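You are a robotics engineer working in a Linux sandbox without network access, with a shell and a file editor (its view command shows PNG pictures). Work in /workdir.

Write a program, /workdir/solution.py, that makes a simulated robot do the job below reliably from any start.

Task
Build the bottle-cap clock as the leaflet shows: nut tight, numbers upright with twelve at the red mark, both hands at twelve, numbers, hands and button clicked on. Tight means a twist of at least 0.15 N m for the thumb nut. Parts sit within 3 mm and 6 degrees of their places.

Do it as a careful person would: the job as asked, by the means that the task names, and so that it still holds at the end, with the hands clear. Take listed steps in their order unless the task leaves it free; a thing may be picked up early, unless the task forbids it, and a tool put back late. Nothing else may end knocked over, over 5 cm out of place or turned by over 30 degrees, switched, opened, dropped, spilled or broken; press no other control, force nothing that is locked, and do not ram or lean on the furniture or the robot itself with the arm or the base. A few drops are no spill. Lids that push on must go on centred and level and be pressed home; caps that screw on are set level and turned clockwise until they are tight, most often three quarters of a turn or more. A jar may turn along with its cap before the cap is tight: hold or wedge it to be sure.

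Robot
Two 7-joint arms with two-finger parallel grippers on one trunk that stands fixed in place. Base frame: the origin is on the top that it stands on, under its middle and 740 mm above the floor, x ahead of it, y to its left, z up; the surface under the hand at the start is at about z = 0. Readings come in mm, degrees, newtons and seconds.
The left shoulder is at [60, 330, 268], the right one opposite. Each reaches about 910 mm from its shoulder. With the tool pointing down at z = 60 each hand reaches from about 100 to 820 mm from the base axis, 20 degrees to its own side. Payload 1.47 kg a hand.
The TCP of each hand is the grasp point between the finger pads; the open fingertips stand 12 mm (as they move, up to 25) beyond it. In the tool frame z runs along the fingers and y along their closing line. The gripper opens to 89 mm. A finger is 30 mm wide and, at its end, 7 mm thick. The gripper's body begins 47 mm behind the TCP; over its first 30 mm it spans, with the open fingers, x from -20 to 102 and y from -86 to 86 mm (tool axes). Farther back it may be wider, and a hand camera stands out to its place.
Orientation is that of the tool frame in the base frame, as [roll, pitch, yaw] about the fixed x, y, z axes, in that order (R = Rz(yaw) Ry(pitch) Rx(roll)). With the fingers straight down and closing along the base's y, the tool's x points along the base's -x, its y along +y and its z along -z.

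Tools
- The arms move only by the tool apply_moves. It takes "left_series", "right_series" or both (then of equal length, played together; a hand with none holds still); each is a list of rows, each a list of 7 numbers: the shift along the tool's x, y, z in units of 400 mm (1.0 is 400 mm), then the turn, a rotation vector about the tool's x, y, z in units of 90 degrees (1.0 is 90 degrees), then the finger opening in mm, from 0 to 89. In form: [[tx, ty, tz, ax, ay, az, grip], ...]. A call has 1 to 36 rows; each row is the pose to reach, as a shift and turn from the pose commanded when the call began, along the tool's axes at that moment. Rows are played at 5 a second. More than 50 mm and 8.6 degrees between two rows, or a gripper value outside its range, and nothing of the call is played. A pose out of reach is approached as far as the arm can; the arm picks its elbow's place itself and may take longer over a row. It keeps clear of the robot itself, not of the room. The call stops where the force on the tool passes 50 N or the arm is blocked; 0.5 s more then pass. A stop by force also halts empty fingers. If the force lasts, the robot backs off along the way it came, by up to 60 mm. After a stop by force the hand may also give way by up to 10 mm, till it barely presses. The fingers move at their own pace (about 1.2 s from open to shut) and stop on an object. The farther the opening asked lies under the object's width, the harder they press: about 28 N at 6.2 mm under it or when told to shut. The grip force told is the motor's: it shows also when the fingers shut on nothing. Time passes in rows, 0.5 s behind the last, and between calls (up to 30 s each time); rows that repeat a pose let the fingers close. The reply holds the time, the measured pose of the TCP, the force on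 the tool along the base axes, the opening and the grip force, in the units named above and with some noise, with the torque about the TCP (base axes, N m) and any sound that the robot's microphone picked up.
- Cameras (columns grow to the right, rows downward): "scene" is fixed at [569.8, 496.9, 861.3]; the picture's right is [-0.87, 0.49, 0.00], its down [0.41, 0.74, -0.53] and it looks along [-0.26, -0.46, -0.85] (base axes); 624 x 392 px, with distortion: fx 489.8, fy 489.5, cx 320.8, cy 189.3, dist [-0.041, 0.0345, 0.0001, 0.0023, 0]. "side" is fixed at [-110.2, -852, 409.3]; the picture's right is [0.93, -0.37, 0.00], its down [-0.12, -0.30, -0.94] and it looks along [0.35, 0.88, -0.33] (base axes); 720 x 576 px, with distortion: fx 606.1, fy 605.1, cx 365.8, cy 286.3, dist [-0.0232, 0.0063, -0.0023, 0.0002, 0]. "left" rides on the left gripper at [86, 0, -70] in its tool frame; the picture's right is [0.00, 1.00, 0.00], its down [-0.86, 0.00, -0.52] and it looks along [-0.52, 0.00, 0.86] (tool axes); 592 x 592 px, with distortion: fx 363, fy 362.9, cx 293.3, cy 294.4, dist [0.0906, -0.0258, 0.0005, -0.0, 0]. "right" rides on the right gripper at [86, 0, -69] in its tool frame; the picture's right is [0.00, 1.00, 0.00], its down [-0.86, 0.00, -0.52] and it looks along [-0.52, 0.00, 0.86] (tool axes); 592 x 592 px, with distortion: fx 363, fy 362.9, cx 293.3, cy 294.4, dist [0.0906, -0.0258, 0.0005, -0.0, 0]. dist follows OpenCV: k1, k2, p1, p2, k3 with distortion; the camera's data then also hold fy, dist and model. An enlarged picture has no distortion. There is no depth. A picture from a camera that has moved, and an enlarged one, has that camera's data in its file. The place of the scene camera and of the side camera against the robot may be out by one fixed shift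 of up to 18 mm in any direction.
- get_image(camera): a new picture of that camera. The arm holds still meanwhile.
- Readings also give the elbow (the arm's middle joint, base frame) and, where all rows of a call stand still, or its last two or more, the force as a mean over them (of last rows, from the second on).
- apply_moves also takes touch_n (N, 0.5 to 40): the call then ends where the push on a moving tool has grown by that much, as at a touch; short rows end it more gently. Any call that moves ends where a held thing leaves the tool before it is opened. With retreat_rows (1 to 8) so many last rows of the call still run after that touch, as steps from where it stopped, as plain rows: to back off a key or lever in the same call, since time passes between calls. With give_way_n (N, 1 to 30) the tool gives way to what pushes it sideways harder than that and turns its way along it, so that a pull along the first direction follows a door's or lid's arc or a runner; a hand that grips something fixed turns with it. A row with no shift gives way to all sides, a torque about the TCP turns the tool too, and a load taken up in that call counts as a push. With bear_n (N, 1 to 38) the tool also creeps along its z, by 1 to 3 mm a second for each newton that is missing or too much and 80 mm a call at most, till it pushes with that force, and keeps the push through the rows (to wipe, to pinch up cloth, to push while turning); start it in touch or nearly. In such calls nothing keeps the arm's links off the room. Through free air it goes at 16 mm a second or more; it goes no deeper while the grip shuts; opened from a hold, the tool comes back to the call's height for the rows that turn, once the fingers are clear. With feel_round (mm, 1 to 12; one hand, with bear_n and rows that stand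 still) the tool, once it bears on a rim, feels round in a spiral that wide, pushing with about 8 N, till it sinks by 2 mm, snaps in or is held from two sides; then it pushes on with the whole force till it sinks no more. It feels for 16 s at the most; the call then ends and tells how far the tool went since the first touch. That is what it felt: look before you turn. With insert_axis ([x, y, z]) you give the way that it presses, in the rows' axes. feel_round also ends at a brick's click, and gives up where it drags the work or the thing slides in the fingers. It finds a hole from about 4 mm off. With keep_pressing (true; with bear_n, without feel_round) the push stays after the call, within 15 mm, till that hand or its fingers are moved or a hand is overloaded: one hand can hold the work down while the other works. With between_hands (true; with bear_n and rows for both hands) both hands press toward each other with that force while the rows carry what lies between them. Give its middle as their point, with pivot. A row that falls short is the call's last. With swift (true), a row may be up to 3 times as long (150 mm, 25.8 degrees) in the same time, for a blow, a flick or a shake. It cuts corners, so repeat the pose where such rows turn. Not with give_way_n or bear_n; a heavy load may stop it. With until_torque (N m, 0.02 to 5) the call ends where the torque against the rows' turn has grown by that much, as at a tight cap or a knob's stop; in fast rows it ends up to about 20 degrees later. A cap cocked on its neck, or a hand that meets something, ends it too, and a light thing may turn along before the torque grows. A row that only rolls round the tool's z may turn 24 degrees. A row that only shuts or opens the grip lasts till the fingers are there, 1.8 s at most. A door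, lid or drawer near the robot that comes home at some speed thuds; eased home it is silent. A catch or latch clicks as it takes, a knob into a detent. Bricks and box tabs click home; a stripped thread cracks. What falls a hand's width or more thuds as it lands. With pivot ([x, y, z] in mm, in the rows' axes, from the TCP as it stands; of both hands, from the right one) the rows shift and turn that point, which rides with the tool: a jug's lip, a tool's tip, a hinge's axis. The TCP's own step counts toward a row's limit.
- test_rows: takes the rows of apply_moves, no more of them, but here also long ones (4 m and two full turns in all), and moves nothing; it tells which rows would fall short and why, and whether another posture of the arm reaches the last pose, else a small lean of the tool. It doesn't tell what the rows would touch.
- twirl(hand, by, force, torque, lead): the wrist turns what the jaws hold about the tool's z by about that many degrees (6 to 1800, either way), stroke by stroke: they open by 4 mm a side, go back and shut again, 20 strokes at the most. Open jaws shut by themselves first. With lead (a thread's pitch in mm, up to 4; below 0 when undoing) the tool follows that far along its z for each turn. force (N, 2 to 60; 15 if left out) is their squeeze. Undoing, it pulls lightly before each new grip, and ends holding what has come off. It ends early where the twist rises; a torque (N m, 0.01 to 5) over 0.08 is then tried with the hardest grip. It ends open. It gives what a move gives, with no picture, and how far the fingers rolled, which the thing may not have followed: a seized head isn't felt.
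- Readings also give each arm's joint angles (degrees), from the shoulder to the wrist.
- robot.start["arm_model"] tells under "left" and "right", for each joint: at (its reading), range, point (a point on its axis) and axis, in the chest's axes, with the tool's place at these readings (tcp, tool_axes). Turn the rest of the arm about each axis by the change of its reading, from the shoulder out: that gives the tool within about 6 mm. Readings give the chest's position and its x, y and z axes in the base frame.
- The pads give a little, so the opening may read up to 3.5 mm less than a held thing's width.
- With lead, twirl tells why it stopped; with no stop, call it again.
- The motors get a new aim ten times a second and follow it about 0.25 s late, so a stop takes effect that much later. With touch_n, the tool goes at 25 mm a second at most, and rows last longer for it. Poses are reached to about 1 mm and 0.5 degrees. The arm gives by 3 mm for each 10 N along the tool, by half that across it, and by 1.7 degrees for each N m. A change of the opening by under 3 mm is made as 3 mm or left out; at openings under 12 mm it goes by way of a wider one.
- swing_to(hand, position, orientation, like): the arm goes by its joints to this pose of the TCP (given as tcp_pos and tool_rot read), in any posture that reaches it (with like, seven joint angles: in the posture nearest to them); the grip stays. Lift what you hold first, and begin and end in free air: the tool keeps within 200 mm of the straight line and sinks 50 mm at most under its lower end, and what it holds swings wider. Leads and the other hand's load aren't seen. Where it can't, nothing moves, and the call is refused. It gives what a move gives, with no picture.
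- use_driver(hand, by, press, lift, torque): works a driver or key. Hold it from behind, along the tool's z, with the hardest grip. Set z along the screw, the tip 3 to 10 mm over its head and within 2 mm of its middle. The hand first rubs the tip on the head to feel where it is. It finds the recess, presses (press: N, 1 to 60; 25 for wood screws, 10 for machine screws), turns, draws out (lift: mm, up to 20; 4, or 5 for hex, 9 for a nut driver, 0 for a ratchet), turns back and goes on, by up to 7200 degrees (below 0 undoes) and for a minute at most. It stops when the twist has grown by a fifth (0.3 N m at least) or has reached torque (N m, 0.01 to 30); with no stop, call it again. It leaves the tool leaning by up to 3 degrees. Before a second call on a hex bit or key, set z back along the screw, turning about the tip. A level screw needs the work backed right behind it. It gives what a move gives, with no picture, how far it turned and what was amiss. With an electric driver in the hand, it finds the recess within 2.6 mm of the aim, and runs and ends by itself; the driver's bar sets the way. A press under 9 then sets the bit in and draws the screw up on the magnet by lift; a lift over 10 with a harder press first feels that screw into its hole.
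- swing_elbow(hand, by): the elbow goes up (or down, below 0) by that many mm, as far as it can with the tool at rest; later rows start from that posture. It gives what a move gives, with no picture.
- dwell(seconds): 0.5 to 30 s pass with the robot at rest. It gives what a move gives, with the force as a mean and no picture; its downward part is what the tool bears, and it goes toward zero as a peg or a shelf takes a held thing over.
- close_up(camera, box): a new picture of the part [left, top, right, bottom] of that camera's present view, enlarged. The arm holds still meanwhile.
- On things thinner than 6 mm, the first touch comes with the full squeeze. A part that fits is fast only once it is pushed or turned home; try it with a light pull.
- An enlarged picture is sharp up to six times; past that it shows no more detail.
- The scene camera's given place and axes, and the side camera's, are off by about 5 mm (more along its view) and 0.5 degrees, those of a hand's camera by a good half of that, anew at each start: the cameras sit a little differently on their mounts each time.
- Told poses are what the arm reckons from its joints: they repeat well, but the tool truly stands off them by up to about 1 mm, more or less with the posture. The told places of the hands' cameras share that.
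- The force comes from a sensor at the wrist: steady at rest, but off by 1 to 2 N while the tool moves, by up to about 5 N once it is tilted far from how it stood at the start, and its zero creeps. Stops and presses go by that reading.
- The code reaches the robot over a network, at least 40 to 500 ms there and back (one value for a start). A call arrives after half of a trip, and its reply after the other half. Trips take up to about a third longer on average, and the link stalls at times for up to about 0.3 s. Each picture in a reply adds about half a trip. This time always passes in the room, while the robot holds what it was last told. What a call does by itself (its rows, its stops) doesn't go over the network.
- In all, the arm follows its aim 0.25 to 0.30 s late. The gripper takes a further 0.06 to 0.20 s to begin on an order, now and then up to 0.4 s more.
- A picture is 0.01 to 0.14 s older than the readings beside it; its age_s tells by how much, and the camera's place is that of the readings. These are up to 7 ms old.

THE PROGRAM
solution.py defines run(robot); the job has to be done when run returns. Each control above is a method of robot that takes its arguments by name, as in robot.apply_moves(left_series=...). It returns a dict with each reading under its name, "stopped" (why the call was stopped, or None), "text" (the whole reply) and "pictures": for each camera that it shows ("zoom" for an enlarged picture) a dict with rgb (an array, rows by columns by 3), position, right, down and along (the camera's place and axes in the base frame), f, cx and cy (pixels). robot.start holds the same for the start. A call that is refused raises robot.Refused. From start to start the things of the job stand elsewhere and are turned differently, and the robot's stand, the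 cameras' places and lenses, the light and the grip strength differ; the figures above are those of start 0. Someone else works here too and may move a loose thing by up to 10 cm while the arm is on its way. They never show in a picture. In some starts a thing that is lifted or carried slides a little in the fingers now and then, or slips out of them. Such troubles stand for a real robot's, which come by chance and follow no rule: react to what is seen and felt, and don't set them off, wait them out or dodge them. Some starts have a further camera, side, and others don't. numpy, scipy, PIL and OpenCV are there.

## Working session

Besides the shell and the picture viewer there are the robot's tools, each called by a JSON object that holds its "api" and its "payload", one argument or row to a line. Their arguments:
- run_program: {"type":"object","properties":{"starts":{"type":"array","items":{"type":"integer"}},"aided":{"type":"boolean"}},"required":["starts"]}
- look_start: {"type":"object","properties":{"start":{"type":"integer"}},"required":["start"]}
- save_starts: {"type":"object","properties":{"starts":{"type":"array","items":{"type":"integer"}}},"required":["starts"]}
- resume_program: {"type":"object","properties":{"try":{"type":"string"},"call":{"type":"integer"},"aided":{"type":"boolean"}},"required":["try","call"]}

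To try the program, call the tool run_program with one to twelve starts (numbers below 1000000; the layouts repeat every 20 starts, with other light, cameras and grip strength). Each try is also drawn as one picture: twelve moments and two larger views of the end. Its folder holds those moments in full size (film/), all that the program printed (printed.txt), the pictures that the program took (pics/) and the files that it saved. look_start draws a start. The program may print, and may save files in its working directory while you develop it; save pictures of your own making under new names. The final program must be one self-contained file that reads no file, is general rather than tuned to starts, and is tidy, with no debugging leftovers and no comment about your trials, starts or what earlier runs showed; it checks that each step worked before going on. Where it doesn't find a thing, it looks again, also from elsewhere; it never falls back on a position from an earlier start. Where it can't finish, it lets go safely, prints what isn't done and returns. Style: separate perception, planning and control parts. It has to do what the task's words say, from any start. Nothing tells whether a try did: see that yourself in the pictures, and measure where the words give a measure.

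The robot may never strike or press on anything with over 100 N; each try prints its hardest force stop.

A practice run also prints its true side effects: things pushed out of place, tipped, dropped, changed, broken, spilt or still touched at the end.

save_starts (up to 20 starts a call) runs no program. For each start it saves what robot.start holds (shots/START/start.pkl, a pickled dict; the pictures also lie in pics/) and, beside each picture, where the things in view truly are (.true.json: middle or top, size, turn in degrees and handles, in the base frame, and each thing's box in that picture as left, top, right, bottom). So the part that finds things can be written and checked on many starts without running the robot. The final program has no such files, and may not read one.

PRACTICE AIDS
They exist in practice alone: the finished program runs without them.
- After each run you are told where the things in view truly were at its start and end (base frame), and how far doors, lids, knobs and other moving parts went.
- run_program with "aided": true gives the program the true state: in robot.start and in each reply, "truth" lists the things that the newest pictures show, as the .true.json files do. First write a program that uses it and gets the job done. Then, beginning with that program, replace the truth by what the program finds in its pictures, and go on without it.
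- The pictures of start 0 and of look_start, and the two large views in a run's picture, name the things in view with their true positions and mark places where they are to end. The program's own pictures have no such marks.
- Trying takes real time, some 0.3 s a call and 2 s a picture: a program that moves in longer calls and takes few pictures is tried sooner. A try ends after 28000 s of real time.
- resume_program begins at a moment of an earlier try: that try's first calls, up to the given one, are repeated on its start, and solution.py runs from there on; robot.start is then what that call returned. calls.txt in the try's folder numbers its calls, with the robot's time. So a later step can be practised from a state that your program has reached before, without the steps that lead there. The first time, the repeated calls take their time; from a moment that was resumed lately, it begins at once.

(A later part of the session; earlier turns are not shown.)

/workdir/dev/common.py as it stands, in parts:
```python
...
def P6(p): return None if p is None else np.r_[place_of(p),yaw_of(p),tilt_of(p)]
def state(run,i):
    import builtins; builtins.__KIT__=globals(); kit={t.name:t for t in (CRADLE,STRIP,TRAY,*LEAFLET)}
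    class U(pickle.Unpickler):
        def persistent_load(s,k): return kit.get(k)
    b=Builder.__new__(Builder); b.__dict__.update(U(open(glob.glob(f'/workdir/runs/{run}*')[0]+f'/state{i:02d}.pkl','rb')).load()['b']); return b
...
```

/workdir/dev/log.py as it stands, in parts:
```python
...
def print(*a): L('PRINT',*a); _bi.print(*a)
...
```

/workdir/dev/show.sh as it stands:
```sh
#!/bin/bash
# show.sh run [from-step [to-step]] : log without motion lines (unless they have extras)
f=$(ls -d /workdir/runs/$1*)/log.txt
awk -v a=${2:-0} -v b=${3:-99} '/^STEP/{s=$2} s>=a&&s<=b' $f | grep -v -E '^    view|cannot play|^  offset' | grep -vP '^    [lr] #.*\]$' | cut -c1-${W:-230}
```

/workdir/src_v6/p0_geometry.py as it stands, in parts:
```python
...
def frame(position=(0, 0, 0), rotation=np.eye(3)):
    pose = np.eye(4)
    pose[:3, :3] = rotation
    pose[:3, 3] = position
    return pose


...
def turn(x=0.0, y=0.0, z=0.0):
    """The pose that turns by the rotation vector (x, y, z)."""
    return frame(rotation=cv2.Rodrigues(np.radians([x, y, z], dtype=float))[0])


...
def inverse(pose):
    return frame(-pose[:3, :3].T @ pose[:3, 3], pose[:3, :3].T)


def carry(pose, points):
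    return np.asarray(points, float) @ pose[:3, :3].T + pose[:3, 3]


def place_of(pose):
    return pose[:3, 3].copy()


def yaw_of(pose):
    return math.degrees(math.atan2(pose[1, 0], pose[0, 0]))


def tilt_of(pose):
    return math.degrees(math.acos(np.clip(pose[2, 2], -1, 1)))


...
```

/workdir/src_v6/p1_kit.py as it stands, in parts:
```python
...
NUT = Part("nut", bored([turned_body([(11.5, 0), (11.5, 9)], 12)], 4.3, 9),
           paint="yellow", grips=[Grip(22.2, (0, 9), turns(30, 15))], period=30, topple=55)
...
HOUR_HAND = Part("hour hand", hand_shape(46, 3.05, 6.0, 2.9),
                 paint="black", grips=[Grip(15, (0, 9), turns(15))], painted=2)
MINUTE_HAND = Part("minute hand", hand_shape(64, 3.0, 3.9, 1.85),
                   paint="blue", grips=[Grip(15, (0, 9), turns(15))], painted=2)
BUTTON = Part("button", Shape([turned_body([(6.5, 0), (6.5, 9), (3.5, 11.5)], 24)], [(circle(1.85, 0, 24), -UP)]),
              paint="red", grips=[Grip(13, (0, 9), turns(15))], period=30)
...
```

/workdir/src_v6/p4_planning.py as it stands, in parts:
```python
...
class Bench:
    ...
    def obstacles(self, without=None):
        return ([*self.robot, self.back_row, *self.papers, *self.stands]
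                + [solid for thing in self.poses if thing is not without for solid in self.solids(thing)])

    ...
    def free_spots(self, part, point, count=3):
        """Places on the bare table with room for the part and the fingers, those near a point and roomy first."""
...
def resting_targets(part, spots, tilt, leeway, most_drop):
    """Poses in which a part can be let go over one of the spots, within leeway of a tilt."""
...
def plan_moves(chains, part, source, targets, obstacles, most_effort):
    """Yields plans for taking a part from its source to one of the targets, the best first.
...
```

```bash
cd /workdir && W=210 dev/show.sh 046_start103 5 5 | head -70; echo; W=210 dev/show.sh 046_start106 20 20 | head -50
```

```text
STEP 5 nut after call 222 real 334
 > put_aside nut [472.15, -64.81, 11.3]
  plan nut R grasp [463.2, -62.5, 34.0, 12.6, 40.6] to [501.6, -7.8, 28.5, 124.6, 10.0] part [508.36, -17.62, 7.14, -74.72, 40.0] room 8.0 hold [-8.05, -0.0, 23.1] cpu 4.48
 > take nut
  refine nut v [65] [471.98, -64.1, 11.44, 118.02, 87.12] d [-0.05, -0.73, 0.09, 0.77, -2.77, -0.0] shown 0.79
 > check_load
  held nut v 66 [509.24, -17.84, 26.88, -75.72, 42.71] tool d [-0.79, 0.46, -0.14, 0.5, 2.8, -0.27] shown 0.94
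 > set_down
    r #236 393.2 [500.3, -6.9, 28.6, 124.2, 12.8] w 21.6 F [0.1, -0.2, 0.3] stopped in row 7 (right hand): TOUCH
 > locate nut [510.0, -20.0, 10.59]
  near nut [67, 68, 69] [507.64, -16.38, 8.94, -4.07, 179.66] shown 0.94 cpu 2.01
  refine nut v [67, 68, 69] [507.62, -16.39, -0.07, -4.15, 0.0] d [0.03, 0.02, -0.0, 0.0, 0.0, -0.08] shown 0.94
  plan nut R grasp [507.6, -16.4, 27.1, 70.9, 0.0] to [345.8, 150.7, 61.9, 45.3, 0.1] part [345.87, 150.67, 34.69, -29.73, 0.09] room 8.0 hold [-0.0, -0.0, 27.21] cpu 0.18
 > take nut
  refine nut v [70] [507.73, -16.19, 0.55, -4.02, 0.0] d [0.1, 0.21, 0.61, 0.0, 0.0, 0.13] shown 0.99
 > insert nut
 > check_load
  SLID nut v 71 [346.56, 150.34, 77.45, -37.83, 0.47] tool d [-0.15, 0.17, -0.0, 0.12, 0.23, 8.21] shown 0.98
  agree dial [72] [345.25, 150.24, 28.06, 0.28, 0.09] 0.9
PRINT Setback: the nut does not catch the thread this way up.
 > let_go
 > set_down
 > search nut
 > locate nut [507.51, -17.2, 4.0]
  near nut [74, 75, 76] [508.0, -16.58, 0.24, -3.36, 0.65] shown 0.95 cpu 2.14
 > put_aside nut [508.02, -16.48, 9.24]
  plan nut NONE cpu 0.36
  plan nut NONE cpu 3.61
  plan nut NONE cpu 0.36
  plan nut NONE cpu 0.37
  plan nut R grasp [508.1, -16.3, 27.0, 71.6, 0.6] to [510.0, -20.0, 26.7, 124.6, 0.0] part [510.0, -20.0, 9.0, 49.56, 180.0] room 8.0 hold [0.0, -0.0, 17.71] cpu 0.22
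 > take nut
  refine nut v [77] [508.08, -16.12, 9.66, -3.56, 179.71] d [0.03, -0.36, -0.42, 0.34, 0.14, 0.2] shown 0.99
 > check_load
  SLID nut v 78 [511.17, -20.28, 28.83, 41.25, 179.62] tool d [-0.82, 1.04, 0.32, -0.48, -0.17, 8.19] shown 0.94
 > set_down
 > locate nut [510.0, -20.0, 4.5]
  near nut [79, 80, 81] [510.32, -20.36, 0.03, 109.76, 0.54] shown 0.96 cpu 1.99
 > put_aside nut [510.37, -20.29, 9.03]
  plan nut NONE cpu 0.34
  plan nut NONE cpu 3.52
  plan nut NONE cpu 0.35
  plan nut NONE cpu 0.35
  plan nut R grasp [510.5, -20.2, 26.7, 64.8, 0.5] to [510.0, -20.0, 26.7, 124.6, 0.0] part [510.0, -20.0, 9.0, 169.56, 180.0] room 8.0 hold [0.0, -0.0, 17.71] cpu 0.24
 > take nut
  refine nut v [82] [510.6, -20.11, 9.66, 109.4, 179.72] d [0.1, 0.28, -0.63, -0.29, 0.07, 0.36] shown 0.99
 > check_load
  held nut v 83 [511.05, -19.92, 29.04, 169.02, 179.91] tool d [-0.19, 0.86, 0.12, -0.02, 0.14, 0.38] shown 1.0
 > set_down
    r #326 525.3 [510.0, -20.0, 27.5, 124.9, 0.3] w 22.8 F [0.1, -0.2, 0.5] stopped in row 7 (right hand): TOUCH
 > locate nut [510.0, -20.0, 4.5]
  near nut [84, 85, 86] [510.96, -20.35, 9.24, -10.12, 179.88] shown 0.96 cpu 2.15
 > put_aside nut [510.96, -20.35, 9.24]
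  plan nut NONE cpu 0.35
  plan nut NONE cpu 4.0
  plan nut NONE cpu 0.37
  plan nut NONE cpu 0.38
  plan nut R grasp [511.0, -20.4, 26.9, 64.9, 0.1] to [510.0, -20.0, 26.7, 124.6, 0.0] part [510.0, -20.0, 9.0, 49.56, 180.0] room 8.0 hold [0.0, -0.0, 17.71] cpu 0.26
 > take nut
  refine nut v [87] [511.31, -20.01, 9.77, -10.32, 179.75] d [0.28, -0.39, -0.53, -0.25, 0.13, 0.19] shown 0.99
 > check_load
  SLID nut v 88 [510.99, -19.83, 29.24, 58.46, 179.46] tool d [-0.39, 0.58, 0.22, -0.33, -0.24, -8.97] shown 0.95
 > set_down
    r #351 562.4 [509.1, -19.7, 27.2, 115.9, 0.2] w 21.1 F [0.2, 0.1, 0.5] stopped in row 7 (right hand): TOUCH
 > locate nut [510.0, -20.0, 4.5]
  near nut [89, 90, 91] [510.13, -20.8, 0.07, 109.68, 0.64] shown 0.96 cpu 2.13
 > put_aside nut [510.18, -20.72, 9.07]
  plan nut NONE cpu 0.36
  plan nut NONE cpu 3.76
  plan nut NONE cpu 0.35

STEP 20 button after call 703 real 901
 > search button
 > locate button [384.16, -156.78, 4.0]
  near button [151, 152, 153] [383.98, -155.09, 11.78, 117.7, 179.66] shown 0.98 cpu 1.33
 > put_aside button [383.98, -155.09, 11.78]
  plan button NONE cpu 0.75
  plan button NONE cpu 6.9
  plan button NONE cpu 0.79
  plan button NONE cpu 0.76
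  plan button R grasp [376.0, -159.2, 27.0, 27.7, 0.3] to [321.9, -203.9, 26.7, 25.7, 0.0] part [330.0, -200.0, 11.5, 115.7, 180.0] room 8.0 hold [9.0, -0.0, 15.19] cpu 0.29
 > take button
  refine button v [154] [383.99, -154.65, 12.1, 117.7, 179.8] d [0.39, 0.21, -0.32, 0.01, 0.17, 0.01] shown 0.99
 > check_load
  held button v 155 [329.72, -199.38, 31.24, 115.86, 179.99] tool d [0.53, 0.0, -0.32, 0.16, 0.03, -0.06] shown 0.98
 > set_down
 > locate button [330.0, -200.0, 5.75]
  near button [156, 157, 158] [330.11, -200.11, 11.93, 114.4, 179.32] shown 0.98 cpu 1.19
 > put_aside button [330.11, -200.11, 11.93]
  plan button NONE cpu 0.72
  plan button NONE cpu 6.52
  plan button NONE cpu 0.71
  plan button NONE cpu 0.72
  plan button R grasp [330.0, -200.0, 27.1, 24.4, 0.7] to [330.0, -200.0, 26.7, 25.7, 0.0] part [330.0, -200.0, 11.5, 115.7, 180.0] room 8.0 hold [0.0, -0.0, 15.19] cpu 0.16
 > take button
  refine button v [159] [330.27, -199.83, 12.27, 114.5, 179.68] d [0.19, 0.27, -0.35, 0.31, 0.31, -0.1] shown 1.0
 > check_load
  held button v 160 [330.01, -199.84, 31.5, 114.92, 178.81] tool d [-0.08, -0.23, 0.07, 1.0, -0.14, 0.57] shown 0.96
 > set_down
    r #751 1215.4 [329.8, -199.7, 27.5, 26.1, 0.9] w 13.0 F [0.3, 0.0, 1.1] stopped in row 7 (right hand): TOUCH
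 > locate button [330.0, -200.0, 5.75]
  near button [161, 162, 163] [330.37, -200.28, 11.65, -16.99, 179.5] shown 0.98 cpu 1.15
 > put_aside button [330.37, -200.28, 11.65]
  plan button NONE cpu 0.68
  plan button NONE cpu 5.92
  plan button NONE cpu 0.66
  plan button NONE cpu 0.68
  plan button R grasp [330.4, -200.1, 26.8, 28.0, 0.5] to [330.0, -200.0, 26.7, 25.7, 0.0] part [330.0, -200.0, 11.5, -19.3, 180.0] room 8.0 hold [0.0, -0.0, 15.19] cpu 0.15
 > take button
  refine button v [164] [330.27, -200.23, 12.54, -17.04, 179.68] d [-0.1, -0.01, -0.89, 0.14, -0.16, 0.05] shown 1.0
 > check_load
  held button v 165 [330.48, -199.88, 30.64, -21.58, 178.6] tool d [0.45, -0.27, 0.4, 1.15, -0.03, 2.54] shown 0.93
 > set_down
    r #776 1254.0 [329.5, -199.9, 27.3, 28.1, 0.9] w 13.0 F [0.2, 0.0, 1.2] stopped in row 7 (right hand): TOUCH
 > locate button [330.0, -200.0, 5.75]
  near button [166, 167, 168] [329.71, -200.33, 11.7, 116.9, 179.63] shown 0.98 cpu 1.03
 > put_aside button [329.71, -200.33, 11.7]
  plan button NONE cpu 0.55
  plan button NONE cpu 5.44
  plan button NONE cpu 0.66
  plan button NONE cpu 0.66
```

```bash
cd /workdir && W=210 dev/show.sh 046_start114 1 1 | head -70; echo; W=210 dev/show.sh 046_start117 1 1 | head -30;  echo; W=210 dev/show.sh 046_start109 18 20 | head -120
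```

```text
STEP 1 movement after call 18 real 19
 > search movement
 > locate movement [161.49, 320.94, 4.0]
  lens [4.3, -0.17, -0.98, -0.41, -0.24, 0.69] [-0.03, -0.02]
  agree cradle [6, 7, 8, 9, 10] [344.15, 50.67, 0.0, -0.64, 0.04] 0.85
  near movement [11, 12, 13] [163.76, 322.63, 0.21, -29.27, 0.64] shown 0.76 cpu 6.45
  refine movement v [11, 12, 13] [163.8, 322.82, 0.14, -29.43, 0.0] d [-0.06, 0.18, -0.06, 0.0, 0.0, -0.16] shown 0.76
  plan movement L grasp [168.8, 321.5, 46.6, -14.4, 30.0] to [349.2, 52.0, 58.5, 14.3, 30.0] part [344.16, 50.68, 12.0, -0.64, 0.04] room 8.0 hold [18.75, -0.0, 42.84] cpu 1.28
 > take movement
  refine movement v [14] [164.33, 322.48, 0.23, -29.76, 0.0] d [0.63, -0.04, 0.09, 0.0, 0.0, -0.32] shown 0.82
 > insert movement
 > check_load
  held movement v 15 [346.0, 50.38, 31.39, -1.19, 1.03] tool d [0.87, 0.86, -1.14, 0.16, 1.03, 0.52] shown 0.43
PRINT Setback: the movement does not sit in the fingers as it was taken.
 > let_go
 > set_down
    l #65 111.3 [170.8, 321.0, 61.5, -14.7, 29.8] w 7.1 F [-0.4, -0.6, 0.5] stopped in row 9 (left hand): TOUCH
    l #67 113.5 [169.3, 321.2, 63.4, -15.2, 29.8] w 12.4 F [-0.3, -0.8, 0.9] left hand out of reach, approached as far as the arm can: row 1 (row 1: the arm would meet the robot's body; short by 10.0 mm and 0.0
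PRINT Setback: the left arm fell short of its goal.
 > let_go
 > search movement
 > locate movement [169.22, 318.35, 4.0]
  near movement [17, 18, 19] [169.57, 318.1, 0.46, -27.5, 0.49] shown 0.79 cpu 6.13
  refine movement v [17, 18, 19] [169.58, 318.38, 0.33, -27.86, 0.0] d [-0.12, 0.25, -0.14, 0.0, 0.0, -0.36] shown 0.8
  plan movement L grasp [174.2, 316.0, 46.8, -27.9, 30.0] to [349.4, 50.6, 58.5, -0.7, 30.0] part [344.16, 50.68, 12.0, -0.64, 0.04] room 8.0 hold [18.75, -0.0, 42.84] cpu 0.51
 > take movement
  refine movement v [20] [168.43, 318.58, 0.25, -27.82, 0.0] d [-1.11, -0.37, -0.08, 0.0, 0.0, 0.04] shown 0.81
 > insert movement
 > check_load
  held movement v 21 [350.87, 48.47, 30.58, 0.48, 1.32] tool d [6.27, 1.87, -2.86, -1.02, -0.97, -0.57] shown 0.51
PRINT Setback: the movement does not sit in the fingers as it was taken.
 > let_go
 > set_down
    l #108 168.5 [172.6, 316.0, 54.1, -27.9, 29.9] w 7.8 F [0.4, -1.2, 0.5] stopped in row 11 (left hand): TOUCH
 > search movement
 > locate movement [169.28, 316.52, 4.0]
  near movement [23, 24, 25] [171.14, 315.51, 0.44, -34.21, 0.55] shown 0.77 cpu 7.31
  refine movement v [23, 24, 25] [171.2, 315.51, 0.39, -34.18, 0.0] d [0.05, 0.03, -0.05, 0.0, 0.0, 0.03] shown 0.75
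  plan movement L grasp [175.5, 312.6, 46.9, -34.2, 30.0] to [349.4, 50.6, 58.5, -0.7, 30.0] part [344.16, 50.68, 12.0, -0.64, 0.04] room 8.0 hold [18.75, -0.0, 42.84] cpu 0.73
 > take movement
  refine movement v [26] [169.84, 315.98, -0.15, -34.16, 0.0] d [-1.39, -0.37, -0.55, 0.0, 0.0, 0.02] shown 0.84
 > insert movement
 > check_load
  held movement v 27 [349.69, 48.99, 30.79, -0.3, 0.6] tool d [5.4, 0.91, -2.18, -0.33, -0.55, -0.29] shown 0.47
PRINT Setback: the movement does not sit in the fingers as it was taken.
 > let_go
 > set_down
    l #147 224.4 [172.9, 313.2, 55.0, -33.9, 30.3] w 7.1 F [0.4, -1.2, 0.6] stopped in row 11 (left hand): TOUCH
 > search movement
 > locate movement [167.37, 315.77, 4.0]
  near movement [29, 30, 31] None shown False cpu 7.95
 > locate movement [156.8, 261.02, 4.0]
  near movement [33, 34, 35] [152.74, 256.04, 0.7, -35.32, 0.09] shown 0.79 cpu 8.62
  refine movement v [33, 34, 35] [152.77, 256.05, 0.7, -35.34, 0.0] d [0.02, 0.02, 0.01, 0.0, 0.0, -0.02] shown 0.79
  plan movement L grasp [153.6, 254.3, 49.6, -65.3, 30.0] to [345.9, 49.7, 60.9, -30.7, 30.0] part [344.16, 50.68, 12.0, -0.64, 0.04] room 8.0 hold [22.75, -0.0, 43.34] cpu 1.41
 > take movement
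  refine movement v [36] [152.66, 255.81, 0.11, -34.85, 0.0] d [0.05, -0.25, -0.6, 0.0, 0.0, 0.49] shown 0.81
 > insert movement
 > check_load
  held movement v 37 [344.46, 52.43, 31.33, -0.82, 0.59] tool d [-1.65, -0.17, 0.71, -0.39, 0.64, 0.36] shown 0.8
  agree cradle [38] [344.03, 49.67, 0.29, -0.54, 0.29] 0.87
    l #201 312.0 [348.5, 49.1, 64.8, -29.8, 30.8] w 7.8 F [-0.1, -0.7, 0.8] stopped in row 4 (left hand): TOUCH
 > check_load
  held movement v 39 [345.19, 50.19, 21.57, -1.06, 0.55] tool d [0.07, -0.18, -0.17, 0.13, 0.62, 0.84] shown 0.82
    l #205 316.1 [348.2, 49.0, 64.5, -29.3, 31.1] w 7.8 F [-0.5, -1.0, 1.0] stopped in row 4 (left hand): TOUCH
 > check_load
  held movement v 40 [344.69, 50.71, 21.42, -0.59, 0.21] tool d [0.11, -0.03, 0.13, 0.03, 0.03, 0.01] shown 0.81
    l #209 320.2 [349.7, 49.1, 64.6, -29.2, 31.1] w 7.8 F [0.1, -0.7, 0.5] stopped in row 5 (left hand): TOUCH
 > check_load
  held movement v 41 [346.81, 50.42, 21.2, -0.22, 2.79] tool d [-0.08, 0.02, 0.49, 0.31, 2.58, -0.65] shown 0.83

STEP 1 movement after call 18 real 20
 > search movement
 > locate movement [76.24, 157.18, 4.0]
  lens [-2.95, -7.4, -3.8, -2.04, 0.01, 1.17] [-0.06, -0.02]
  agree cradle [6, 7, 8, 9, 10] [343.13, 101.85, 0.0, -1.57, 0.56] 0.39
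PRINT Setback: the left camera does not show the cradle as expected.
 > let_go
 > search movement
 > locate movement [91.47, 157.74, 4.0]
  lens [-1.93, 3.0, -7.74, -0.01, 0.27, 0.05] [-0.06, -0.02]
  agree cradle [11, 12, 13, 14, 15] [344.87, 99.42, 0.0, 0.06, 0.07] 0.84
  near movement [16, 17, 18] None shown False cpu 6.61
 > locate movement [522.43, -740.5, 4.0]
  lens [2.4, 1.63, -2.14, -0.14, -0.32, 0.06] [-0.02, -0.03]
  agree cradle [19, 20, 21, 22, 23] [345.31, 98.8, 0.0, -0.32, 0.08] 0.82
  near movement [24, 25, 26] None shown False cpu 6.2
 > locate movement [361.08, -833.42, 4.0]
  near movement [28, 29, 30] None shown False cpu 7.59
 > locate movement [651.38, -722.28, 4.0]
  near movement [31, 32, 33] None shown False cpu 7.58
 > locate movement [73.91, 159.96, 4.0]
  near movement [35, 36, 37] [80.33, 158.12, 0.55, 69.63, 0.03] shown 0.88 cpu 7.63
  refine movement v [35, 36, 37] [80.34, 158.12, 0.54, 69.63, 0.0] d [0.01, -0.01, -0.01, 0.0, 0.0, 0.0] shown 0.88
  plan movement L grasp [76.3, 159.6, 32.9, -20.4, 20.0] to [345.3, 103.2, 44.4, -90.3, 20.0] part [345.3, 98.81, 12.0, -0.32, 0.08] room 8.0 hold [15.18, -0.0, 28.97] cpu 1.22
 > take movement
  refine movement v [38] [80.1, 158.29, 0.48, 69.69, 0.0] d [0.07, 0.28, -0.06, 0.0, 0.0, 0.06] shown 0.86
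 > insert movement
 > check_load
  held movement v 39 [345.83, 98.24, 30.37, -0.64, 0.32] tool d [0.28, -0.68, -0.47, 0.26, -0.43, 0.32] shown 0.74
  agree cradle [40] [344.91, 100.02, -0.14, -0.02, 0.04] 0.82

STEP 18 hour hand after call 598 real 804
  plan hour hand R grasp [435.0, -127.1, 36.9, 43.0, 0.0] to [344.8, 200.7, 73.7, 0.2, 0.2] part [344.83, 200.65, 46.43, 0.23, 0.16] room 8.0 hold [0.0, -0.0, 27.23] cpu 0.61
 > measure_shaft
  agree dial [130] [344.63, 200.49, 28.09, 0.34, 0.13] 0.95
  agree shaft [128, 129] [345.01, 201.45, 11.69, 0.23, 0.64] 0.76
 > take hour hand
  refine hour hand v [131] [434.14, -127.23, 9.86, 43.02, 0.0] d [-0.71, 0.54, 0.15, 0.0, 0.0, -0.02] shown 0.99
 > insert hour hand
 > check_load
  held hour hand v 132 [344.72, 201.99, 81.78, -0.07, 0.67] tool d [-0.29, -0.15, 0.08, 0.33, -0.71, 0.69] shown 0.98
  agree dial [133] [344.71, 200.63, 27.98, 0.3, 0.1] 0.96
 > aim hour hand
  onshaft hour hand v 134 [-0.06, 0.1, 1.03, 0.93, 2.69] shown 0.95
 > touch_top hour hand
    r #627 1103.7 [345.3, 201.0, 81.2, 1.2, 0.3] w 10.1 F [-0.1, -0.2, 0.6] stopped in row 6 (right hand): TOUCH
  onshaft hour hand v 135 [-0.36, 0.0, 0.57, 0.68, 0.92] shown 0.98
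 > press_home hour hand
    r #632 1112.5 [346.1, 201.5, 79.7, 1.2, 0.2] w 4.1 F [-5.4, -12.2, 25.9] heard: snap
    r #633 1114.4 [345.6, 201.1, 80.1, 1.1, 0.3] w 9.1 F [0.9, -0.6, 1.0] stopped in row 7 (right hand): the held thing left the tool; the commanded pose is now the measured one
PRINT Setback: a press was stopped: stopped in row 7 (right hand): the held thing left the tool; the commanded pose is now the measured one.
 > let_go
 > aim hour hand
  onshaft hour hand v 136 [-0.43, 0.51, 0.98, 0.8, 0.98] shown 0.99
 > confirm hour hand
  agree dial [137] [344.69, 200.55, 27.96, 0.3, 0.13] 0.96
  onshaft hour hand v 138 [0.12, 0.13, 0.45, 1.34, 0.25] shown 0.95
STEP 19 minute hand after call 649 real 856
  plan minute hand R grasp [559.1, -103.7, 26.4, 72.2, 0.0] to [344.9, 201.0, 83.3, -179.7, 0.1] part [344.94, 201.03, 56.56, 0.3, 0.13] room 8.0 hold [-0.0, -0.0, 26.73] cpu 0.26
 > take minute hand
  refine minute hand v [139] [558.46, -103.75, -0.12, -107.94, 0.0] d [0.27, -0.55, 0.18, 0.0, 0.0, -0.11] shown 0.99
 > insert minute hand
 > check_load
  held minute hand v 140 [344.4, 202.01, 83.49, 0.9, 0.35] tool d [0.35, 0.3, -0.22, -0.31, -0.15, -0.45] shown 0.96
  agree dial [141] [344.59, 200.33, 27.95, 0.35, 0.11] 0.91
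 > aim minute hand
  onshaft minute hand v 142 [-0.84, 0.09, 1.58, 1.03, 3.62] shown 0.88
 > touch_top minute hand
    r #672 1172.6 [345.3, 201.2, 91.1, 1.3, 0.3] w 10.1 F [0.1, -0.4, 0.8] stopped in row 6 (right hand): TOUCH
  onshaft minute hand v 143 [0.88, 0.45, 1.36, 1.66, 0.75] shown 0.86
  onshaft minute hand v 144 [0.7, 0.17, 1.58, 0.01, 0.78] shown 0.87
 > press_home minute hand
    r #678 1180.6 [345.6, 201.4, 89.5, -0.2, 0.2] w 4.1 F [-3.2, -6.6, 17.6] heard: snap
 > confirm minute hand
  agree dial [145] [344.13, 200.51, 27.73, 0.33, 0.13] 0.92
  onshaft minute hand v 146 [0.15, 0.34, 0.53, -0.38, 0.29] shown 0.81
STEP 20 button after call 687 real 898
 > put_aside button [378.11, -242.78, 11.17]
  plan button NONE cpu 0.66
  plan button R grasp [383.7, -238.6, 32.7, 41.9, 30.1] to [307.2, -266.1, 29.0, -78.7, 10.0] part [308.89, -274.45, 7.96, 28.08, 100.0] room 8.0 hold [4.77, 0.0, 22.15] cpu 6.02
 > take button
  refine button v [147] [377.95, -242.68, 10.9, -176.39, 140.61] d [0.27, 0.04, 0.17, 0.22, 0.52, -0.01] shown 1.0
 > check_load
  held button v 148 [307.96, -274.5, 28.17, 30.07, 99.26] tool d [0.0, 0.81, -0.69, -2.22, 0.91, -2.25] shown 0.98
 > set_down
    r #701 1222.7 [306.7, -266.1, 28.6, -80.8, 9.5] w 13.2 F [-0.1, 0.0, 0.7] stopped in row 7 (right hand): TOUCH
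 > locate button [310.0, -280.0, 6.97]
  near button [149, 150, 151] [309.02, -272.22, 6.15, -168.88, 89.99] shown 0.97 cpu 1.0
 > put_aside button [309.02, -272.22, 6.15]
  plan button L grasp [314.6, -287.4, 28.7, -78.9, 6.4] to [305.2, -268.2, 29.9, -67.7, 55.0] part [308.75, -276.95, 3.73, -67.72, 35.0] room 8.0 hold [-16.0, -0.0, 22.69] cpu 4.05
 > take button
  refine button v [152] [309.59, -272.13, 7.2, -168.51, 89.96] d [-1.1, 0.46, 0.02, -0.07, -0.04, 0.07] shown 1.0
 > check_load
  held button v 153 [309.4, -277.7, 24.46, -67.07, 34.45] tool d [0.46, -0.86, 0.0, 0.58, 0.72, -0.44] shown 0.87
 > set_down
 > locate button [310.0, -280.0, 8.44]
  near button [154, 155, 156] [309.4, -276.63, -0.15, -19.3, 0.21] shown 0.99 cpu 1.14
  refine button v [154, 155, 156] [309.42, -276.65, -0.15, -19.49, 0.0] d [0.03, -0.01, 0.0, 0.0, 0.0, -0.2] shown 0.98
  plan button L grasp [309.4, -276.6, 27.0, -64.5, 0.0] to [344.3, 200.9, 92.9, -14.7, 0.1] part [344.37, 200.96, 65.73, 30.33, 0.13] room 8.0 hold [-0.0, -0.0, 27.19] cpu 0.26
 > measure_shaft
  agree dial [159] [344.98, 201.05, 28.13, 0.32, 0.14] 0.97
  agree shaft [157, 158] [345.5, 201.72, 12.14, 0.22, 0.55] 0.66
 > take button
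  refine button v [160] [309.56, -276.45, 0.17, -18.84, 0.0] d [0.06, 0.23, 0.32, 0.0, 0.0, 0.66] shown 1.0
 > insert button
 > check_load
  held button v 161 [345.96, 201.54, 76.52, 30.42, 0.29] tool d [0.95, -0.61, 0.45, 0.06, -0.03, -0.26] shown 0.91
  agree dial [162] [344.99, 200.85, 27.88, 0.4, 0.21] 0.92
    l #765 1333.7 [344.2, 200.7, 94.4, -14.9, 0.3] w 12.7 F [-0.7, 0.1, 1.7] stopped in row 5 (left hand): TOUCH
    l #766 1335.8 [344.3, 200.9, 93.0, -14.9, 0.4] w 12.7 F [-3.2, 0.7, 8.4] heard: snap
 > confirm button
  agree dial [163] [344.64, 200.85, 27.89, 0.32, 0.24] 1.0
  refine button v [164] [345.07, 201.07, 66.28, 1.15, 0.11] d [0.18, -0.04, 0.38, -0.05, 0.13, 0.73] shown 1.0
```

```bash
cd /workdir && cat dev/common.py && for v in 3 4 5; do echo "--- v$v"; diff <(sed -n '/^def resting_targets/,/^def has_route/p' src_v$v/p4*) <(sed -n '/^def resting_targets/,/^def has_route/p' src/p4*) | head -80; done
```

```text
import sys,glob,pickle,copy,json,os
for _f in sorted(glob.glob('/workdir/src/p*.py')): exec(compile(open(_f).read(),_f,'exec'),globals())
np.set_printoptions(precision=2,suppress=True,linewidth=170)
def load(path,lens=None,w=88.8):
    p=pickle.load(open(path,'rb'))
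    if 'dist' in p:
        K=np.array([[p['f'],0,p['cx']],[0,p['fy'],p['cy']],[0,0,1]]); K2=K.copy(); K2[1,1]=p['f']
        p['rgb']=cv2.undistort(p['rgb'],K,p['dist'],None,K2)
    return View(p,lens or Lens(),frame(p['tcp'],p['R']),finger_solids(w) if 'finger_solids' in globals() else [])
def overlay(view,items,crop=None,size=592,gain=1.2):
    im=np.clip(view.rgb[:,:,::-1]*gain,0,255).astype(np.uint8)
    x0,y0,s=0,0,592
    if crop is not None:
        c=view.project(crop[0]); s=int(crop[1]*view.scale(crop[0])); x0,y0=int(c[0]-s/2),int(c[1]-s/2)
    k=size/s
    im=cv2.warpAffine(im,np.array([[k,0,-k*x0],[0,k,-k*y0]]),(size,size),flags=cv2.INTER_LINEAR)
    for shape,pose in items:
        idx,px,_=edges_in_sight(view,shape,pose,(),False)
        for q in (px-(x0,y0))*k: cv2.circle(im,(int(q[0]*16),int(q[1]*16)),12,(255,0,255),-1,cv2.LINE_AA,4)
    return im
def tile(ims,cols,out='/workdir/tmp/s.png'):
    ims=list(ims)
    while len(ims)%cols: ims.append(np.zeros_like(ims[0]))
    cv2.imwrite(out,np.vstack([np.hstack(ims[i:i+cols]) for i in range(0,len(ims),cols)]))
def label(im,t): cv2.putText(im,t,(4,14),0,0.45,(0,255,255),1); return im
from scipy.spatial import cKDTree
def dims_fit(build,dims,V,pose,spread,reaches=(2,1.5,1,0.7,0.5,0.4,0.3),lens=False,sig=1.0,name=''):
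    keys=list(dims); dims=dict(dims); sp=np.r_[spread,[sig]*len(keys),np.array([4,4,4,.5,.5,.5])*lens]
    for r in reaches:
        S=build(**dims); G=[]
        for k in keys:
            S2=build(**{**dims,k:dims[k]+1e-3}); d,i=cKDTree(S2.points).query(S.points)
            G.append((S2.points[i]-S.points)/1e-3*(d<0.01)[:,None])
        G=np.array(G).reshape(len(keys),len(S.points),3); tree=cKDTree(S.points); M=[]
        for v in V:
            e=match_edges(v,S,pose,r); i=tree.query(e.points)[1]; P0=e.points.copy()
            def misses(t,e=e,g=G[:,i],P0=P0):
                pts=P0+np.tensordot(t[6:-6],g,1)
                px=e.view.pixels_of(carry(inverse(e.view.pose@motion(t[-6:]))@pose@motion(t[:6]),pts))
                return np.sum((px-e.targets)*e.normals,1)/e.scale
            e.misses=misses; M.append(e)
        t=adjust(M,lambda t,v:t,np.zeros(len(sp)),sp,max(r/2,1/M[0].scale))
        pose=pose@motion(t[:6])
        for k,d in zip(keys,t[6:-6]): dims[k]+=d
        if lens: V[0].lens.offset=V[0].lens.offset@motion(t[-6:])
    S=build(**dims)
    print(name,six_of(pose),{k:round(float(v),2) for k,v in dims.items()},'agree',round(agreement(V,S,pose),2),six_of(V[0].lens.offset) if lens else '')
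    return S,pose
def V(run,n,lens=None):
    path=glob.glob(f'/workdir/runs/{run}*')[0]+f'/v{n:03d}.pkl'; p=pickle.load(open(path,'rb'))
    v=load(path,lens or Lens(p['offset'],p['cast']),p['w']); v.n=n; return v
def P6(p): return None if p is None else np.r_[place_of(p),yaw_of(p),tilt_of(p)]
def state(run,i):
    import builtins; builtins.__KIT__=globals(); kit={t.name:t for t in (CRADLE,STRIP,TRAY,*LEAFLET)}
    class U(pickle.Unpickler):
        def persistent_load(s,k): return kit.get(k)
    b=Builder.__new__(Builder); b.__dict__.update(U(open(glob.glob(f'/workdir/runs/{run}*')[0]+f'/state{i:02d}.pkl','rb')).load()['b']); return b
def misfit(view,shape,pose,others=(),size=592,gain=1.3):
    im=np.clip(255*(view.rgb[:,:,::-1]/255)**(1/gain),0,255).astype(np.uint8).copy()
    e=match_edges(view,shape,pose,0.6,None,others); ok=(np.abs(e.misses(inverse(view.pose)@pose))<max(0.3,1.5/e.scale))&(e.weights>0.1)
    for q,o,w in zip(view.project(carry(pose,e.points)),ok,e.weights): cv2.circle(im,(int(q[0]*16),int(q[1]*16)),18,(0,255,0) if o else (0,0,255) if w>0.1 else (255,0,0),-1,cv2.LINE_AA,4)
    return label(cv2.resize(im,(size,size),interpolation=cv2.INTER_AREA),'%.2f'%ok.mean())
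--- v3
7c7
<         for lean in range(-60, 61, 5):
---
>         for lean in range(-70, 71, 5):
13c13
<                             for height in (drop, drop + 3) if height <= most_drop]
---
>                             for height in drop + np.array([0, 3, 7, 11]) if height <= most_drop]
16c16
<                 for cost, _, pose in options[:5] for rank, spot in enumerate(spots) for roll in (0, 90, -90, 150)]
---
>                 for cost, _, pose in options[:8] for rank, spot in enumerate(spots) for roll in (0, 90, -90, 150)]
31c31
<         ways += [(0, part.topple, 40), (90 if tilt < 135 and not part.number else 180, 30, 3)]
---
>         ways += [(0, part.topple, 40), (0, part.topple, 72), (90 if tilt < 135 and not part.number else 180, 30, 3)]
52c52,56
<             yield entry
---
>             if has_route(entry, part, source, obstacles):
>                 yield entry
>             elif checked > MOST_CHECKS:
>                 return
>             checked += 50
55c59
<         grasp, space = grasp_on(grip, hold, lean), spaces[grip]
---
>         grasp, space, raised = grasp_on(grip, hold, lean), spaces[grip], shift(z=grip.graze) @ source
58c62
<             if options and space.best_seating(chain, hold, lean, [source]):
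---
>             if options and space.best_seating(chain, hold, lean, [raised]):
64c68
<             best = space.best_seating(chain, hold, lean, [source, target])
---
>             best = space.best_seating(chain, hold, lean, [raised, target])
69,137c73
< class Space:
<     """The room that the obstacles leave to a hand that holds a part; answers are kept."""
< 
<     def __init__(self, part, grip, obstacles):
<         self.part, self.grip, self.obstacles = part, grip, obstacles
<         self.width, self.answers = round(grip.width), {}
< 
<     def recall(self, question, pose, decimals, work_out):
<         key = question, (np.round(pose[:3] * (20, 20, 20, 1), decimals) + 0.0).tobytes()
<         if key not in self.answers:
<             self.answers[key] = work_out()
<         return self.answers[key]
< 
<     def admits(self, chain, tool):
<         """Whether the arm fits in there and on its way up from there."""
<         return self.recall(chain, tool, 0, lambda: all(
<             arm_fits(chain, shift(z=z) @ tool, self.width + GRASP_ROOM, self.obstacles) for z in (0, HOVER + 15)))
< 
<     def spare(self, tool, room):
<         """How far the fingers stay from everything, shut or opened by room."""
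<         near = self.recall(None, frame(place_of(tool) / 20), 0, lambda: [
<             solid for solid in self.obstacles if solid.distance(place_of(tool)) < 130])
<         return self.recall(room, tool, 1, lambda: finger_cloud(self.width, room).moved(tool).clearance(near, 1.5))
< 
<     def best_seating(self, chain, hold, lean, poses):
<         """The firmest grasp that is clear at each pose of the part, as (cost, grasp, room to open at the first); or None."""
<         grip, width, best = self.grip, self.width, None
<         if not all(self.admits(chain, pose @ grasp_on(grip, hold, lean)) for pose in poses):
<             return None
<         middle = carry(hold, (0, 0, np.mean(grip.band)))
<         own = [solid for solid in self.part.shape.solids if 0 < solid.distance(middle) < 60]
<         tips = np.array([(x, y * width / 2, fingertip(width)) for x in (-16, 16) for y in (-1, 1)])
<         for cost, aside, depth in seatings(grip, lean):
<             if best and (cost >= best[0] or len(poses) == 1):
<                 break
<             grasp = grasp_on(grip, hold, lean, aside, depth)
<             if min(carry(pose @ grasp, tips)[:, 2].min() for pose in poses) < 0.8:
<                 continue
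<             spare = min(self.spare(pose @ grasp, RELEASE_ROOM) for pose in poses)
<             fingers = carry(grasp, finger_cloud(width, RELEASE_ROOM).points)
<             if spare < 0.7 or any(solid.distance(fingers).min() < 0.7 for solid in own):
<                 continue
<             if all(self.admits(chain, pose @ grasp) for pose in poses):
--- v4
7c7
<         for lean in range(-60, 61, 5):
---
>         for lean in range(-70, 71, 5):
13c13
<                             for height in (drop, drop + 3) if height <= most_drop]
---
>                             for height in drop + np.array([0, 3, 7, 11]) if height <= most_drop]
16c16
<                 for cost, _, pose in options[:5] for rank, spot in enumerate(spots) for roll in (0, 90, -90, 150)]
---
>                 for cost, _, pose in options[:8] for rank, spot in enumerate(spots) for roll in (0, 90, -90, 150)]
31c31
<         ways += [(0, part.topple, 40), (90 if tilt < 135 and not part.number else 180, 30, 3)]
---
>         ways += [(0, part.topple, 40), (0, part.topple, 72), (90 if tilt < 135 and not part.number else 180, 30, 3)]
52c52,56
<             yield entry
---
>             if has_route(entry, part, source, obstacles):
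>                 yield entry
>             elif checked > MOST_CHECKS:
>                 return
>             checked += 50
55c59
<         grasp, space = grasp_on(grip, hold, lean), spaces[grip]
---
>         grasp, space, raised = grasp_on(grip, hold, lean), spaces[grip], shift(z=grip.graze) @ source
58c62
<             if options and space.best_seating(chain, hold, lean, [source]):
---
>             if options and space.best_seating(chain, hold, lean, [raised]):
64c68
<             best = space.best_seating(chain, hold, lean, [source, target])
---
>             best = space.best_seating(chain, hold, lean, [raised, target])
69,137c73
< class Space:
<     """The room that the obstacles leave to a hand that holds a part; answers are kept."""
< 
<     def __init__(self, part, grip, obstacles):
<         self.part, self.grip, self.obstacles = part, grip, obstacles
<         self.width, self.answers = round(grip.width), {}
< 
<     def recall(self, question, pose, decimals, work_out):
<         key = question, (np.round(pose[:3] * (20, 20, 20, 1), decimals) + 0.0).tobytes()
<         if key not in self.answers:
<             self.answers[key] = work_out()
<         return self.answers[key]
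< 
<     def admits(self, chain, tool):
<         """Whether the arm fits in there and on its way up from there."""
<         return self.recall(chain, tool, 0, lambda: all(
<             arm_fits(chain, shift(z=z) @ tool, self.width + GRASP_ROOM, self.obstacles) for z in (0, HOVER + 15)))
< 
<     def spare(self, tool, room):
<         """How far the fingers stay from everything, shut or opened by room."""
<         near = self.recall(None, frame(place_of(tool) / 20), 0, lambda: [
<             solid for solid in self.obstacles if solid.distance(place_of(tool)) < 130])
<         return self.recall(room, tool, 1, lambda: finger_cloud(self.width, room).moved(tool).clearance(near, 1.5))
< 
<     def best_seating(self, chain, hold, lean, poses):
<         """The firmest grasp that is clear at each pose of the part, as (cost, grasp, room to open at the first); or None."""
<         grip, width, best = self.grip, self.width, None
<         if not all(self.admits(chain, pose @ grasp_on(grip, hold, lean)) for pose in poses):
<             return None
<         middle = carry(hold, (0, 0, np.mean(grip.band)))
<         own = [solid for solid in self.part.shape.solids if 0 < solid.distance(middle) < 60]
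<         tips = np.array([(x, y * width / 2, fingertip(width)) for x in (-16, 16) for y in (-1, 1)])
<         for cost, aside, depth in seatings(grip, lean):
<             if best and (cost >= best[0] or len(poses) == 1):
<                 break
<             grasp = grasp_on(grip, hold, lean, aside, depth)
<             if min(carry(pose @ grasp, tips)[:, 2].min() for pose in poses) < 0.8:
<                 continue
<             spare = min(self.spare(pose @ grasp, RELEASE_ROOM) for pose in poses)
<             fingers = carry(grasp, finger_cloud(width, RELEASE_ROOM).points)
<             if spare < 0.7 or any(solid.distance(fingers).min() < 0.7 for solid in own):
<                 continue
<             if all(self.admits(chain, pose @ grasp) for pose in poses):
--- v5
59c59
<         grasp, space = grasp_on(grip, hold, lean), spaces[grip]
---
>         grasp, space, raised = grasp_on(grip, hold, lean), spaces[grip], shift(z=grip.graze) @ source
62c62
<             if options and space.best_seating(chain, hold, lean, [source]):
---
>             if options and space.best_seating(chain, hold, lean, [raised]):
68c68
<             best = space.best_seating(chain, hold, lean, [source, target])
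---
>             best = space.best_seating(chain, hold, lean, [raised, target])
```

```bash
cd /workdir && cat > tmp/t1.py <<'E'
exec(open('/workdir/dev/common.py').read())
import time
b=state('046_start106',20); bench=b.bench
for part,z in ((BUTTON,11.5),(NUT,9)):
  for MOST_CHECKS in (1500,100000):
    src=frame((330,-200,z))@turn(x=180); bench.poses[part]=src
    spots=bench.free_spots(part,place_of(src)); 
    t=time.time(); n=0
    for plan in plan_moves(b.chains,part,src,resting_targets(part,spots,90,15,3),bench.obstacles(part),5):
        tl=lambda p: np.r_[place_of(p),yaw_of(p),180-tilt_of(p)].round(1)
        print(part.name,tl(src@plan.grasp),tl(plan.target@plan.grasp),P6(plan.target),place_of(inverse(plan.grasp)),time.time()-t); n+=1
        if n>3: break
    print(MOST_CHECKS,n,time.time()-t,spots)
E
python3 tmp/t1.py; grep -h "plan \(nut\|button\) [LR].* 90.0\]\|plan \(nut\|button\) [LR].* \(75\|80\|85\|95\|100\|105\).[0-9]\] room" runs/0[23]*/log.txt | cut -c1-200 | head -20
```

```text
1500 0 5.720546245574951 [array([ 330., -200.,    0.]), array([ 330., -280.,    0.]), array([ 410., -280.,    0.])]
100000 0 9.14018440246582 [array([ 330., -200.,    0.]), array([ 330., -280.,    0.]), array([ 410., -280.,    0.])]
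1500 0 3.915961265563965 [array([ 390., -300.,    0.]), array([ 310., -320.,    0.]), array([ 290., -240.,    0.])]
100000 0 3.9563703536987305 [array([ 390., -300.,    0.]), array([ 310., -320.,    0.]), array([ 290., -240.,    0.])]
  plan button R grasp [383.3, -242.8, 33.4, -141.4, 31.3] to [384.6, -298.6, 29.5, 5.5, 5.0] part [375.53, -299.47, 8.61, 51.52, 105.0] room 8.0 hold [-7.27, 0.0, 21.65] cpu 5.69
```

```bash
cd /workdir && ls runs | tr '\n' ' '; echo; for d in runs/*_start{3,23,43,63,6,26,46,66,9,49,69}; do [ -f $d/log.txt ] && { echo "== $d"; grep -h "plan \(nut\|button\)\|near \(nut\|button\)" $d/log.txt | cut -c1-170 | head -14; }; done 2>/dev/null | tail -120
```

```text
002_start0 003_start0 004_start1 004_start10 004_start2 004_start3 004_start4 004_start5 004_start6 004_start7 004_start8 004_start9 005_start11 005_start12 005_start13 005_start14 005_start15 005_start16 005_start17 005_start18 005_start19 006_start0 007_start5 008_start5 009_start5 010_start5 011_start5 012_start5 013_start5 014_start5 015_start5 016_start5 017_start5 018_start5 019_start5 020_start5 021_start5 022_start5 023_start20 023_start23 023_start24 023_start26 023_start27 023_start37 024_start24 025_start40 025_start43 025_start46 025_start47 025_start48 025_start49 025_start52 025_start57 026_start43 027_start46 028_start46 029_start40 030_start40 031_start63 031_start66 031_start69 031_start70 031_start76 031_start77 032_start69 033_start69 034_start69 035_start69 036_start69 037_start21 037_start33 037_start38 037_start39 038_start69 039_start69 040_start82 040_start91 040_start94 040_start95 041_start82 042_start82 043_start82 044_start95 045_start91 046_start103 046_start106 046_start108 046_start109 046_start110 046_start114 046_start116 046_start117 
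== runs/023_start23
== runs/025_start43
  plan nut R grasp [461.9, -64.2, 34.9, 10.4, 40.3] to [500.6, -6.3, 30.6, 124.6, 15.0] part [508.53, -17.88, 9.37, -73.52, 35.0] room 8.0 hold [-8.05, -0.0, 24.1] cpu 3.
  plan nut R grasp [509.5, -17.2, 27.8, 79.5, 0.0] to [345.6, 148.8, 62.1, 45.3, 0.0] part [345.63, 148.8, 34.9, -29.7, 0.02] room 8.0 hold [-0.0, -0.0, 27.21] cpu 0.14
== runs/031_start63
  plan nut R grasp [479.0, -61.1, 31.4, 4.1, 12.7] to [500.4, -26.6, 30.9, 34.6, 50.0] part [508.15, -21.28, 5.55, 51.77, 30.0] room 8.0 hold [-13.43, -0.0, 23.49] cpu 1.
  plan nut R grasp [508.8, -21.0, 27.2, 61.2, 0.0] to [344.2, 149.8, 62.0, 45.1, 0.0] part [344.25, 149.75, 34.81, 0.15, 0.03] room 8.0 hold [0.0, -0.0, 27.21] cpu 0.11
== runs/023_start26
== runs/025_start46
== runs/027_start46
== runs/028_start46
== runs/031_start66
  plan nut L grasp [540.4, 67.8, 27.3, -93.3, 0.0] to [345.2, 199.5, 61.4, -15.0, 0.1] part [345.25, 199.44, 34.68, 90.0, 0.15] room 8.0 hold [-0.0, -0.0, 26.71] cpu 0.31
== runs/025_start49
  plan nut L grasp [532.2, 86.1, 26.7, -88.8, 0.0] to [344.4, 198.6, 61.3, -15.2, 0.1] part [344.4, 198.65, 34.63, -30.24, 0.06] room 8.0 hold [0.0, -0.0, 26.71] cpu 0.3
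  plan button NONE cpu 3.46
  plan button NONE cpu 3.37
  plan button NONE cpu 3.39
  plan button NONE cpu 3.37
  plan button NONE cpu 3.37
  plan button NONE cpu 3.42
  plan button NONE cpu 3.38
  plan button NONE cpu 3.34
== runs/031_start69
  plan nut L grasp [532.6, 86.9, 27.4, -88.3, 0.0] to [345.7, 200.0, 61.7, -15.3, 0.0] part [345.73, 200.05, 34.52, 59.66, 0.02] room 8.0 hold [0.0, -0.0, 27.21] cpu 0.36
== runs/032_start69
== runs/033_start69
== runs/034_start69
== runs/035_start69
  plan button NONE cpu 0.55
  plan button R grasp [383.3, -242.8, 33.4, -141.4, 31.3] to [384.6, -298.6, 29.5, 5.5, 5.0] part [375.53, -299.47, 8.61, 51.52, 105.0] room 8.0 hold [-7.27, 0.0, 21.65] 
  plan button R grasp [360.7, -296.5, 29.2, -174.7, 8.5] to [371.2, -312.7, 29.9, 95.5, 55.0] part [370.32, -303.28, 3.73, 95.53, 35.0] room 8.0 hold [-16.0, -0.0, 22.69]
  plan button R grasp [370.9, -304.6, 27.0, 12.6, 0.0] to [344.4, 200.0, 92.6, 60.3, 0.0] part [344.41, 200.07, 65.91, -149.74, 0.0] room 8.0 hold [-0.0, -0.0, 26.69] cpu
== runs/036_start69
== runs/038_start69
== runs/039_start69
```

```bash
cd /workdir && cat > tmp/t1.py <<'E'
exec(open('/workdir/dev/common.py').read())
import time
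b=state('046_start106',20); bench=b.bench
for part,z in ((BUTTON,11.5),(NUT,9),(HOUR_HAND,9),(MINUTE_HAND,9)):
  for way in ((90,15,8),(90,15,12),(90,15,20),(90,10,25),(90,5,35)):
    src=frame((330,-200,z))@turn(x=180); bench.poses[part]=src
    spots=bench.free_spots(part,place_of(src)); 
    t=time.time(); n=0
    for plan in plan_moves(b.chains,part,src,resting_targets(part,spots,*way),bench.obstacles(part),5):
        tl=lambda p: np.r_[place_of(p),yaw_of(p),180-tilt_of(p)].round(1)
        print(part.name,way,tl(src@plan.grasp),tl(plan.target@plan.grasp),P6(plan.target),'drop',carry(plan.target,part.corners)[:,2].min().round(1),place_of(inverse(plan.grasp)),round(time.time()-t,1)); n+=1
        break
    if not n: print(part.name,way,'none',time.time()-t)
  del bench.poses[part]
E
python3 tmp/t1.py
```

```text
button (90, 15, 8) none 5.601406574249268
button (90, 15, 12) none 5.644174575805664
button (90, 15, 20) none 6.412259817123413
button (90, 10, 25) none 5.1486921310424805
button (90, 5, 35) [ 326.6 -212.7   29.8   75.    50. ] [ 339.9 -220.5   31.4  -64.3   35. ] [ 332.48 -205.16   16.76 -152.96   95.  ] drop 9.5 [-5.55 -0.   21.8 ] 5.1
nut (90, 15, 8) [ 325.  -205.    30.8   45.    40. ] [ 340.2 -221.3   32.5  -64.3   35. ] [ 331.88 -203.92   20.06 -139.79  105.  ] drop 7.0 [-8.61 -0.   21.26] 4.9
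nut (90, 15, 12) [ 325.  -205.    30.8   45.    40. ] [ 340.2 -221.3   32.5  -64.3   35. ] [ 331.88 -203.92   20.06 -139.79  105.  ] drop 7.0 [-8.61 -0.   21.26] 4.6
nut (90, 15, 20) [ 325.  -205.    30.8   45.    40. ] [ 340.2 -221.3   32.5  -64.3   35. ] [ 331.88 -203.92   20.06 -139.79  105.  ] drop 7.0 [-8.61 -0.   21.26] 5.0
nut (90, 10, 25) [ 334.6 -201.2   30.8  -15.    30. ] [ 341.2 -223.3   29.5  115.7   55. ] [ 331.94 -204.04   22.85 -172.32   95.  ] drop 11.0 [ 6.75 -0.   21.31] 3.9
nut (90, 5, 35) [ 334.6 -201.2   30.8  -15.    30. ] [ 341.2 -223.3   29.5  115.7   55. ] [ 331.94 -204.04   22.85 -172.32   95.  ] drop 11.0 [ 6.75 -0.   21.31] 3.3
hour hand (90, 15, 8) [ 322.9 -200.    30.8    0.    40. ] [ 340.4 -221.6   54.9  -64.3   45. ] [ 331.22 -202.53   45.95  -64.3    95.  ] drop 0.0 [-8.61 -0.   21.28] 4.4
hour hand (90, 15, 12) [ 322.9 -200.    30.8    0.    40. ] [ 340.4 -221.6   54.9  -64.3   45. ] [ 331.22 -202.53   45.95  -64.3    95.  ] drop 0.0 [-8.61 -0.   21.28] 4.3
hour hand (90, 15, 20) [ 322.9 -200.    30.8    0.    40. ] [ 340.4 -221.6   54.9  -64.3   45. ] [ 331.22 -202.53   45.95  -64.3    95.  ] drop 0.0 [-8.61 -0.   21.28] 4.8
hour hand (90, 10, 25) [ 322.9 -200.    30.8    0.    40. ] [ 340.4 -221.6   54.9  -64.3   45. ] [ 331.22 -202.53   45.95  -64.3    95.  ] drop 0.0 [-8.61 -0.   21.28] 3.7
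hour hand (90, 5, 35) [ 322.9 -200.    30.8    0.    40. ] [ 340.4 -221.6   54.9  -64.3   45. ] [ 331.22 -202.53   45.95  -64.3    95.  ] drop 0.0 [-8.61 -0.   21.28] 3.4
minute hand (90, 15, 8) [ 322.9 -200.    30.8    0.    40. ] [ 353.7 -188.6   71.1   25.7   50. ] [ 334.05 -198.05   64.    -99.71   90.  ] drop 0.0 [-8.61 -0.   21.28] 4.7
minute hand (90, 15, 12) [ 322.9 -200.    30.8    0.    40. ] [ 353.7 -188.6   71.1   25.7   50. ] [ 334.05 -198.05   64.    -99.71   90.  ] drop 0.0 [-8.61 -0.   21.28] 4.7
minute hand (90, 15, 20) [ 322.9 -200.    30.8    0.    40. ] [ 353.7 -188.6   71.1   25.7   50. ] [ 334.05 -198.05   64.    -99.71   90.  ] drop 0.0 [-8.61 -0.   21.28] 5.1
minute hand (90, 10, 25) [ 322.9 -200.    30.8    0.    40. ] [ 353.7 -188.6   71.1   25.7   50. ] [ 334.05 -198.05   64.    -99.71   90.  ] drop 0.0 [-8.61 -0.   21.28] 4.1
minute hand (90, 5, 35) [ 322.9 -200.    30.8    0.    40. ] [ 353.7 -188.6   71.1   25.7   50. ] [ 334.05 -198.05   64.    -99.71   90.  ] drop 0.0 [-8.61 -0.   21.28] 3.9
```

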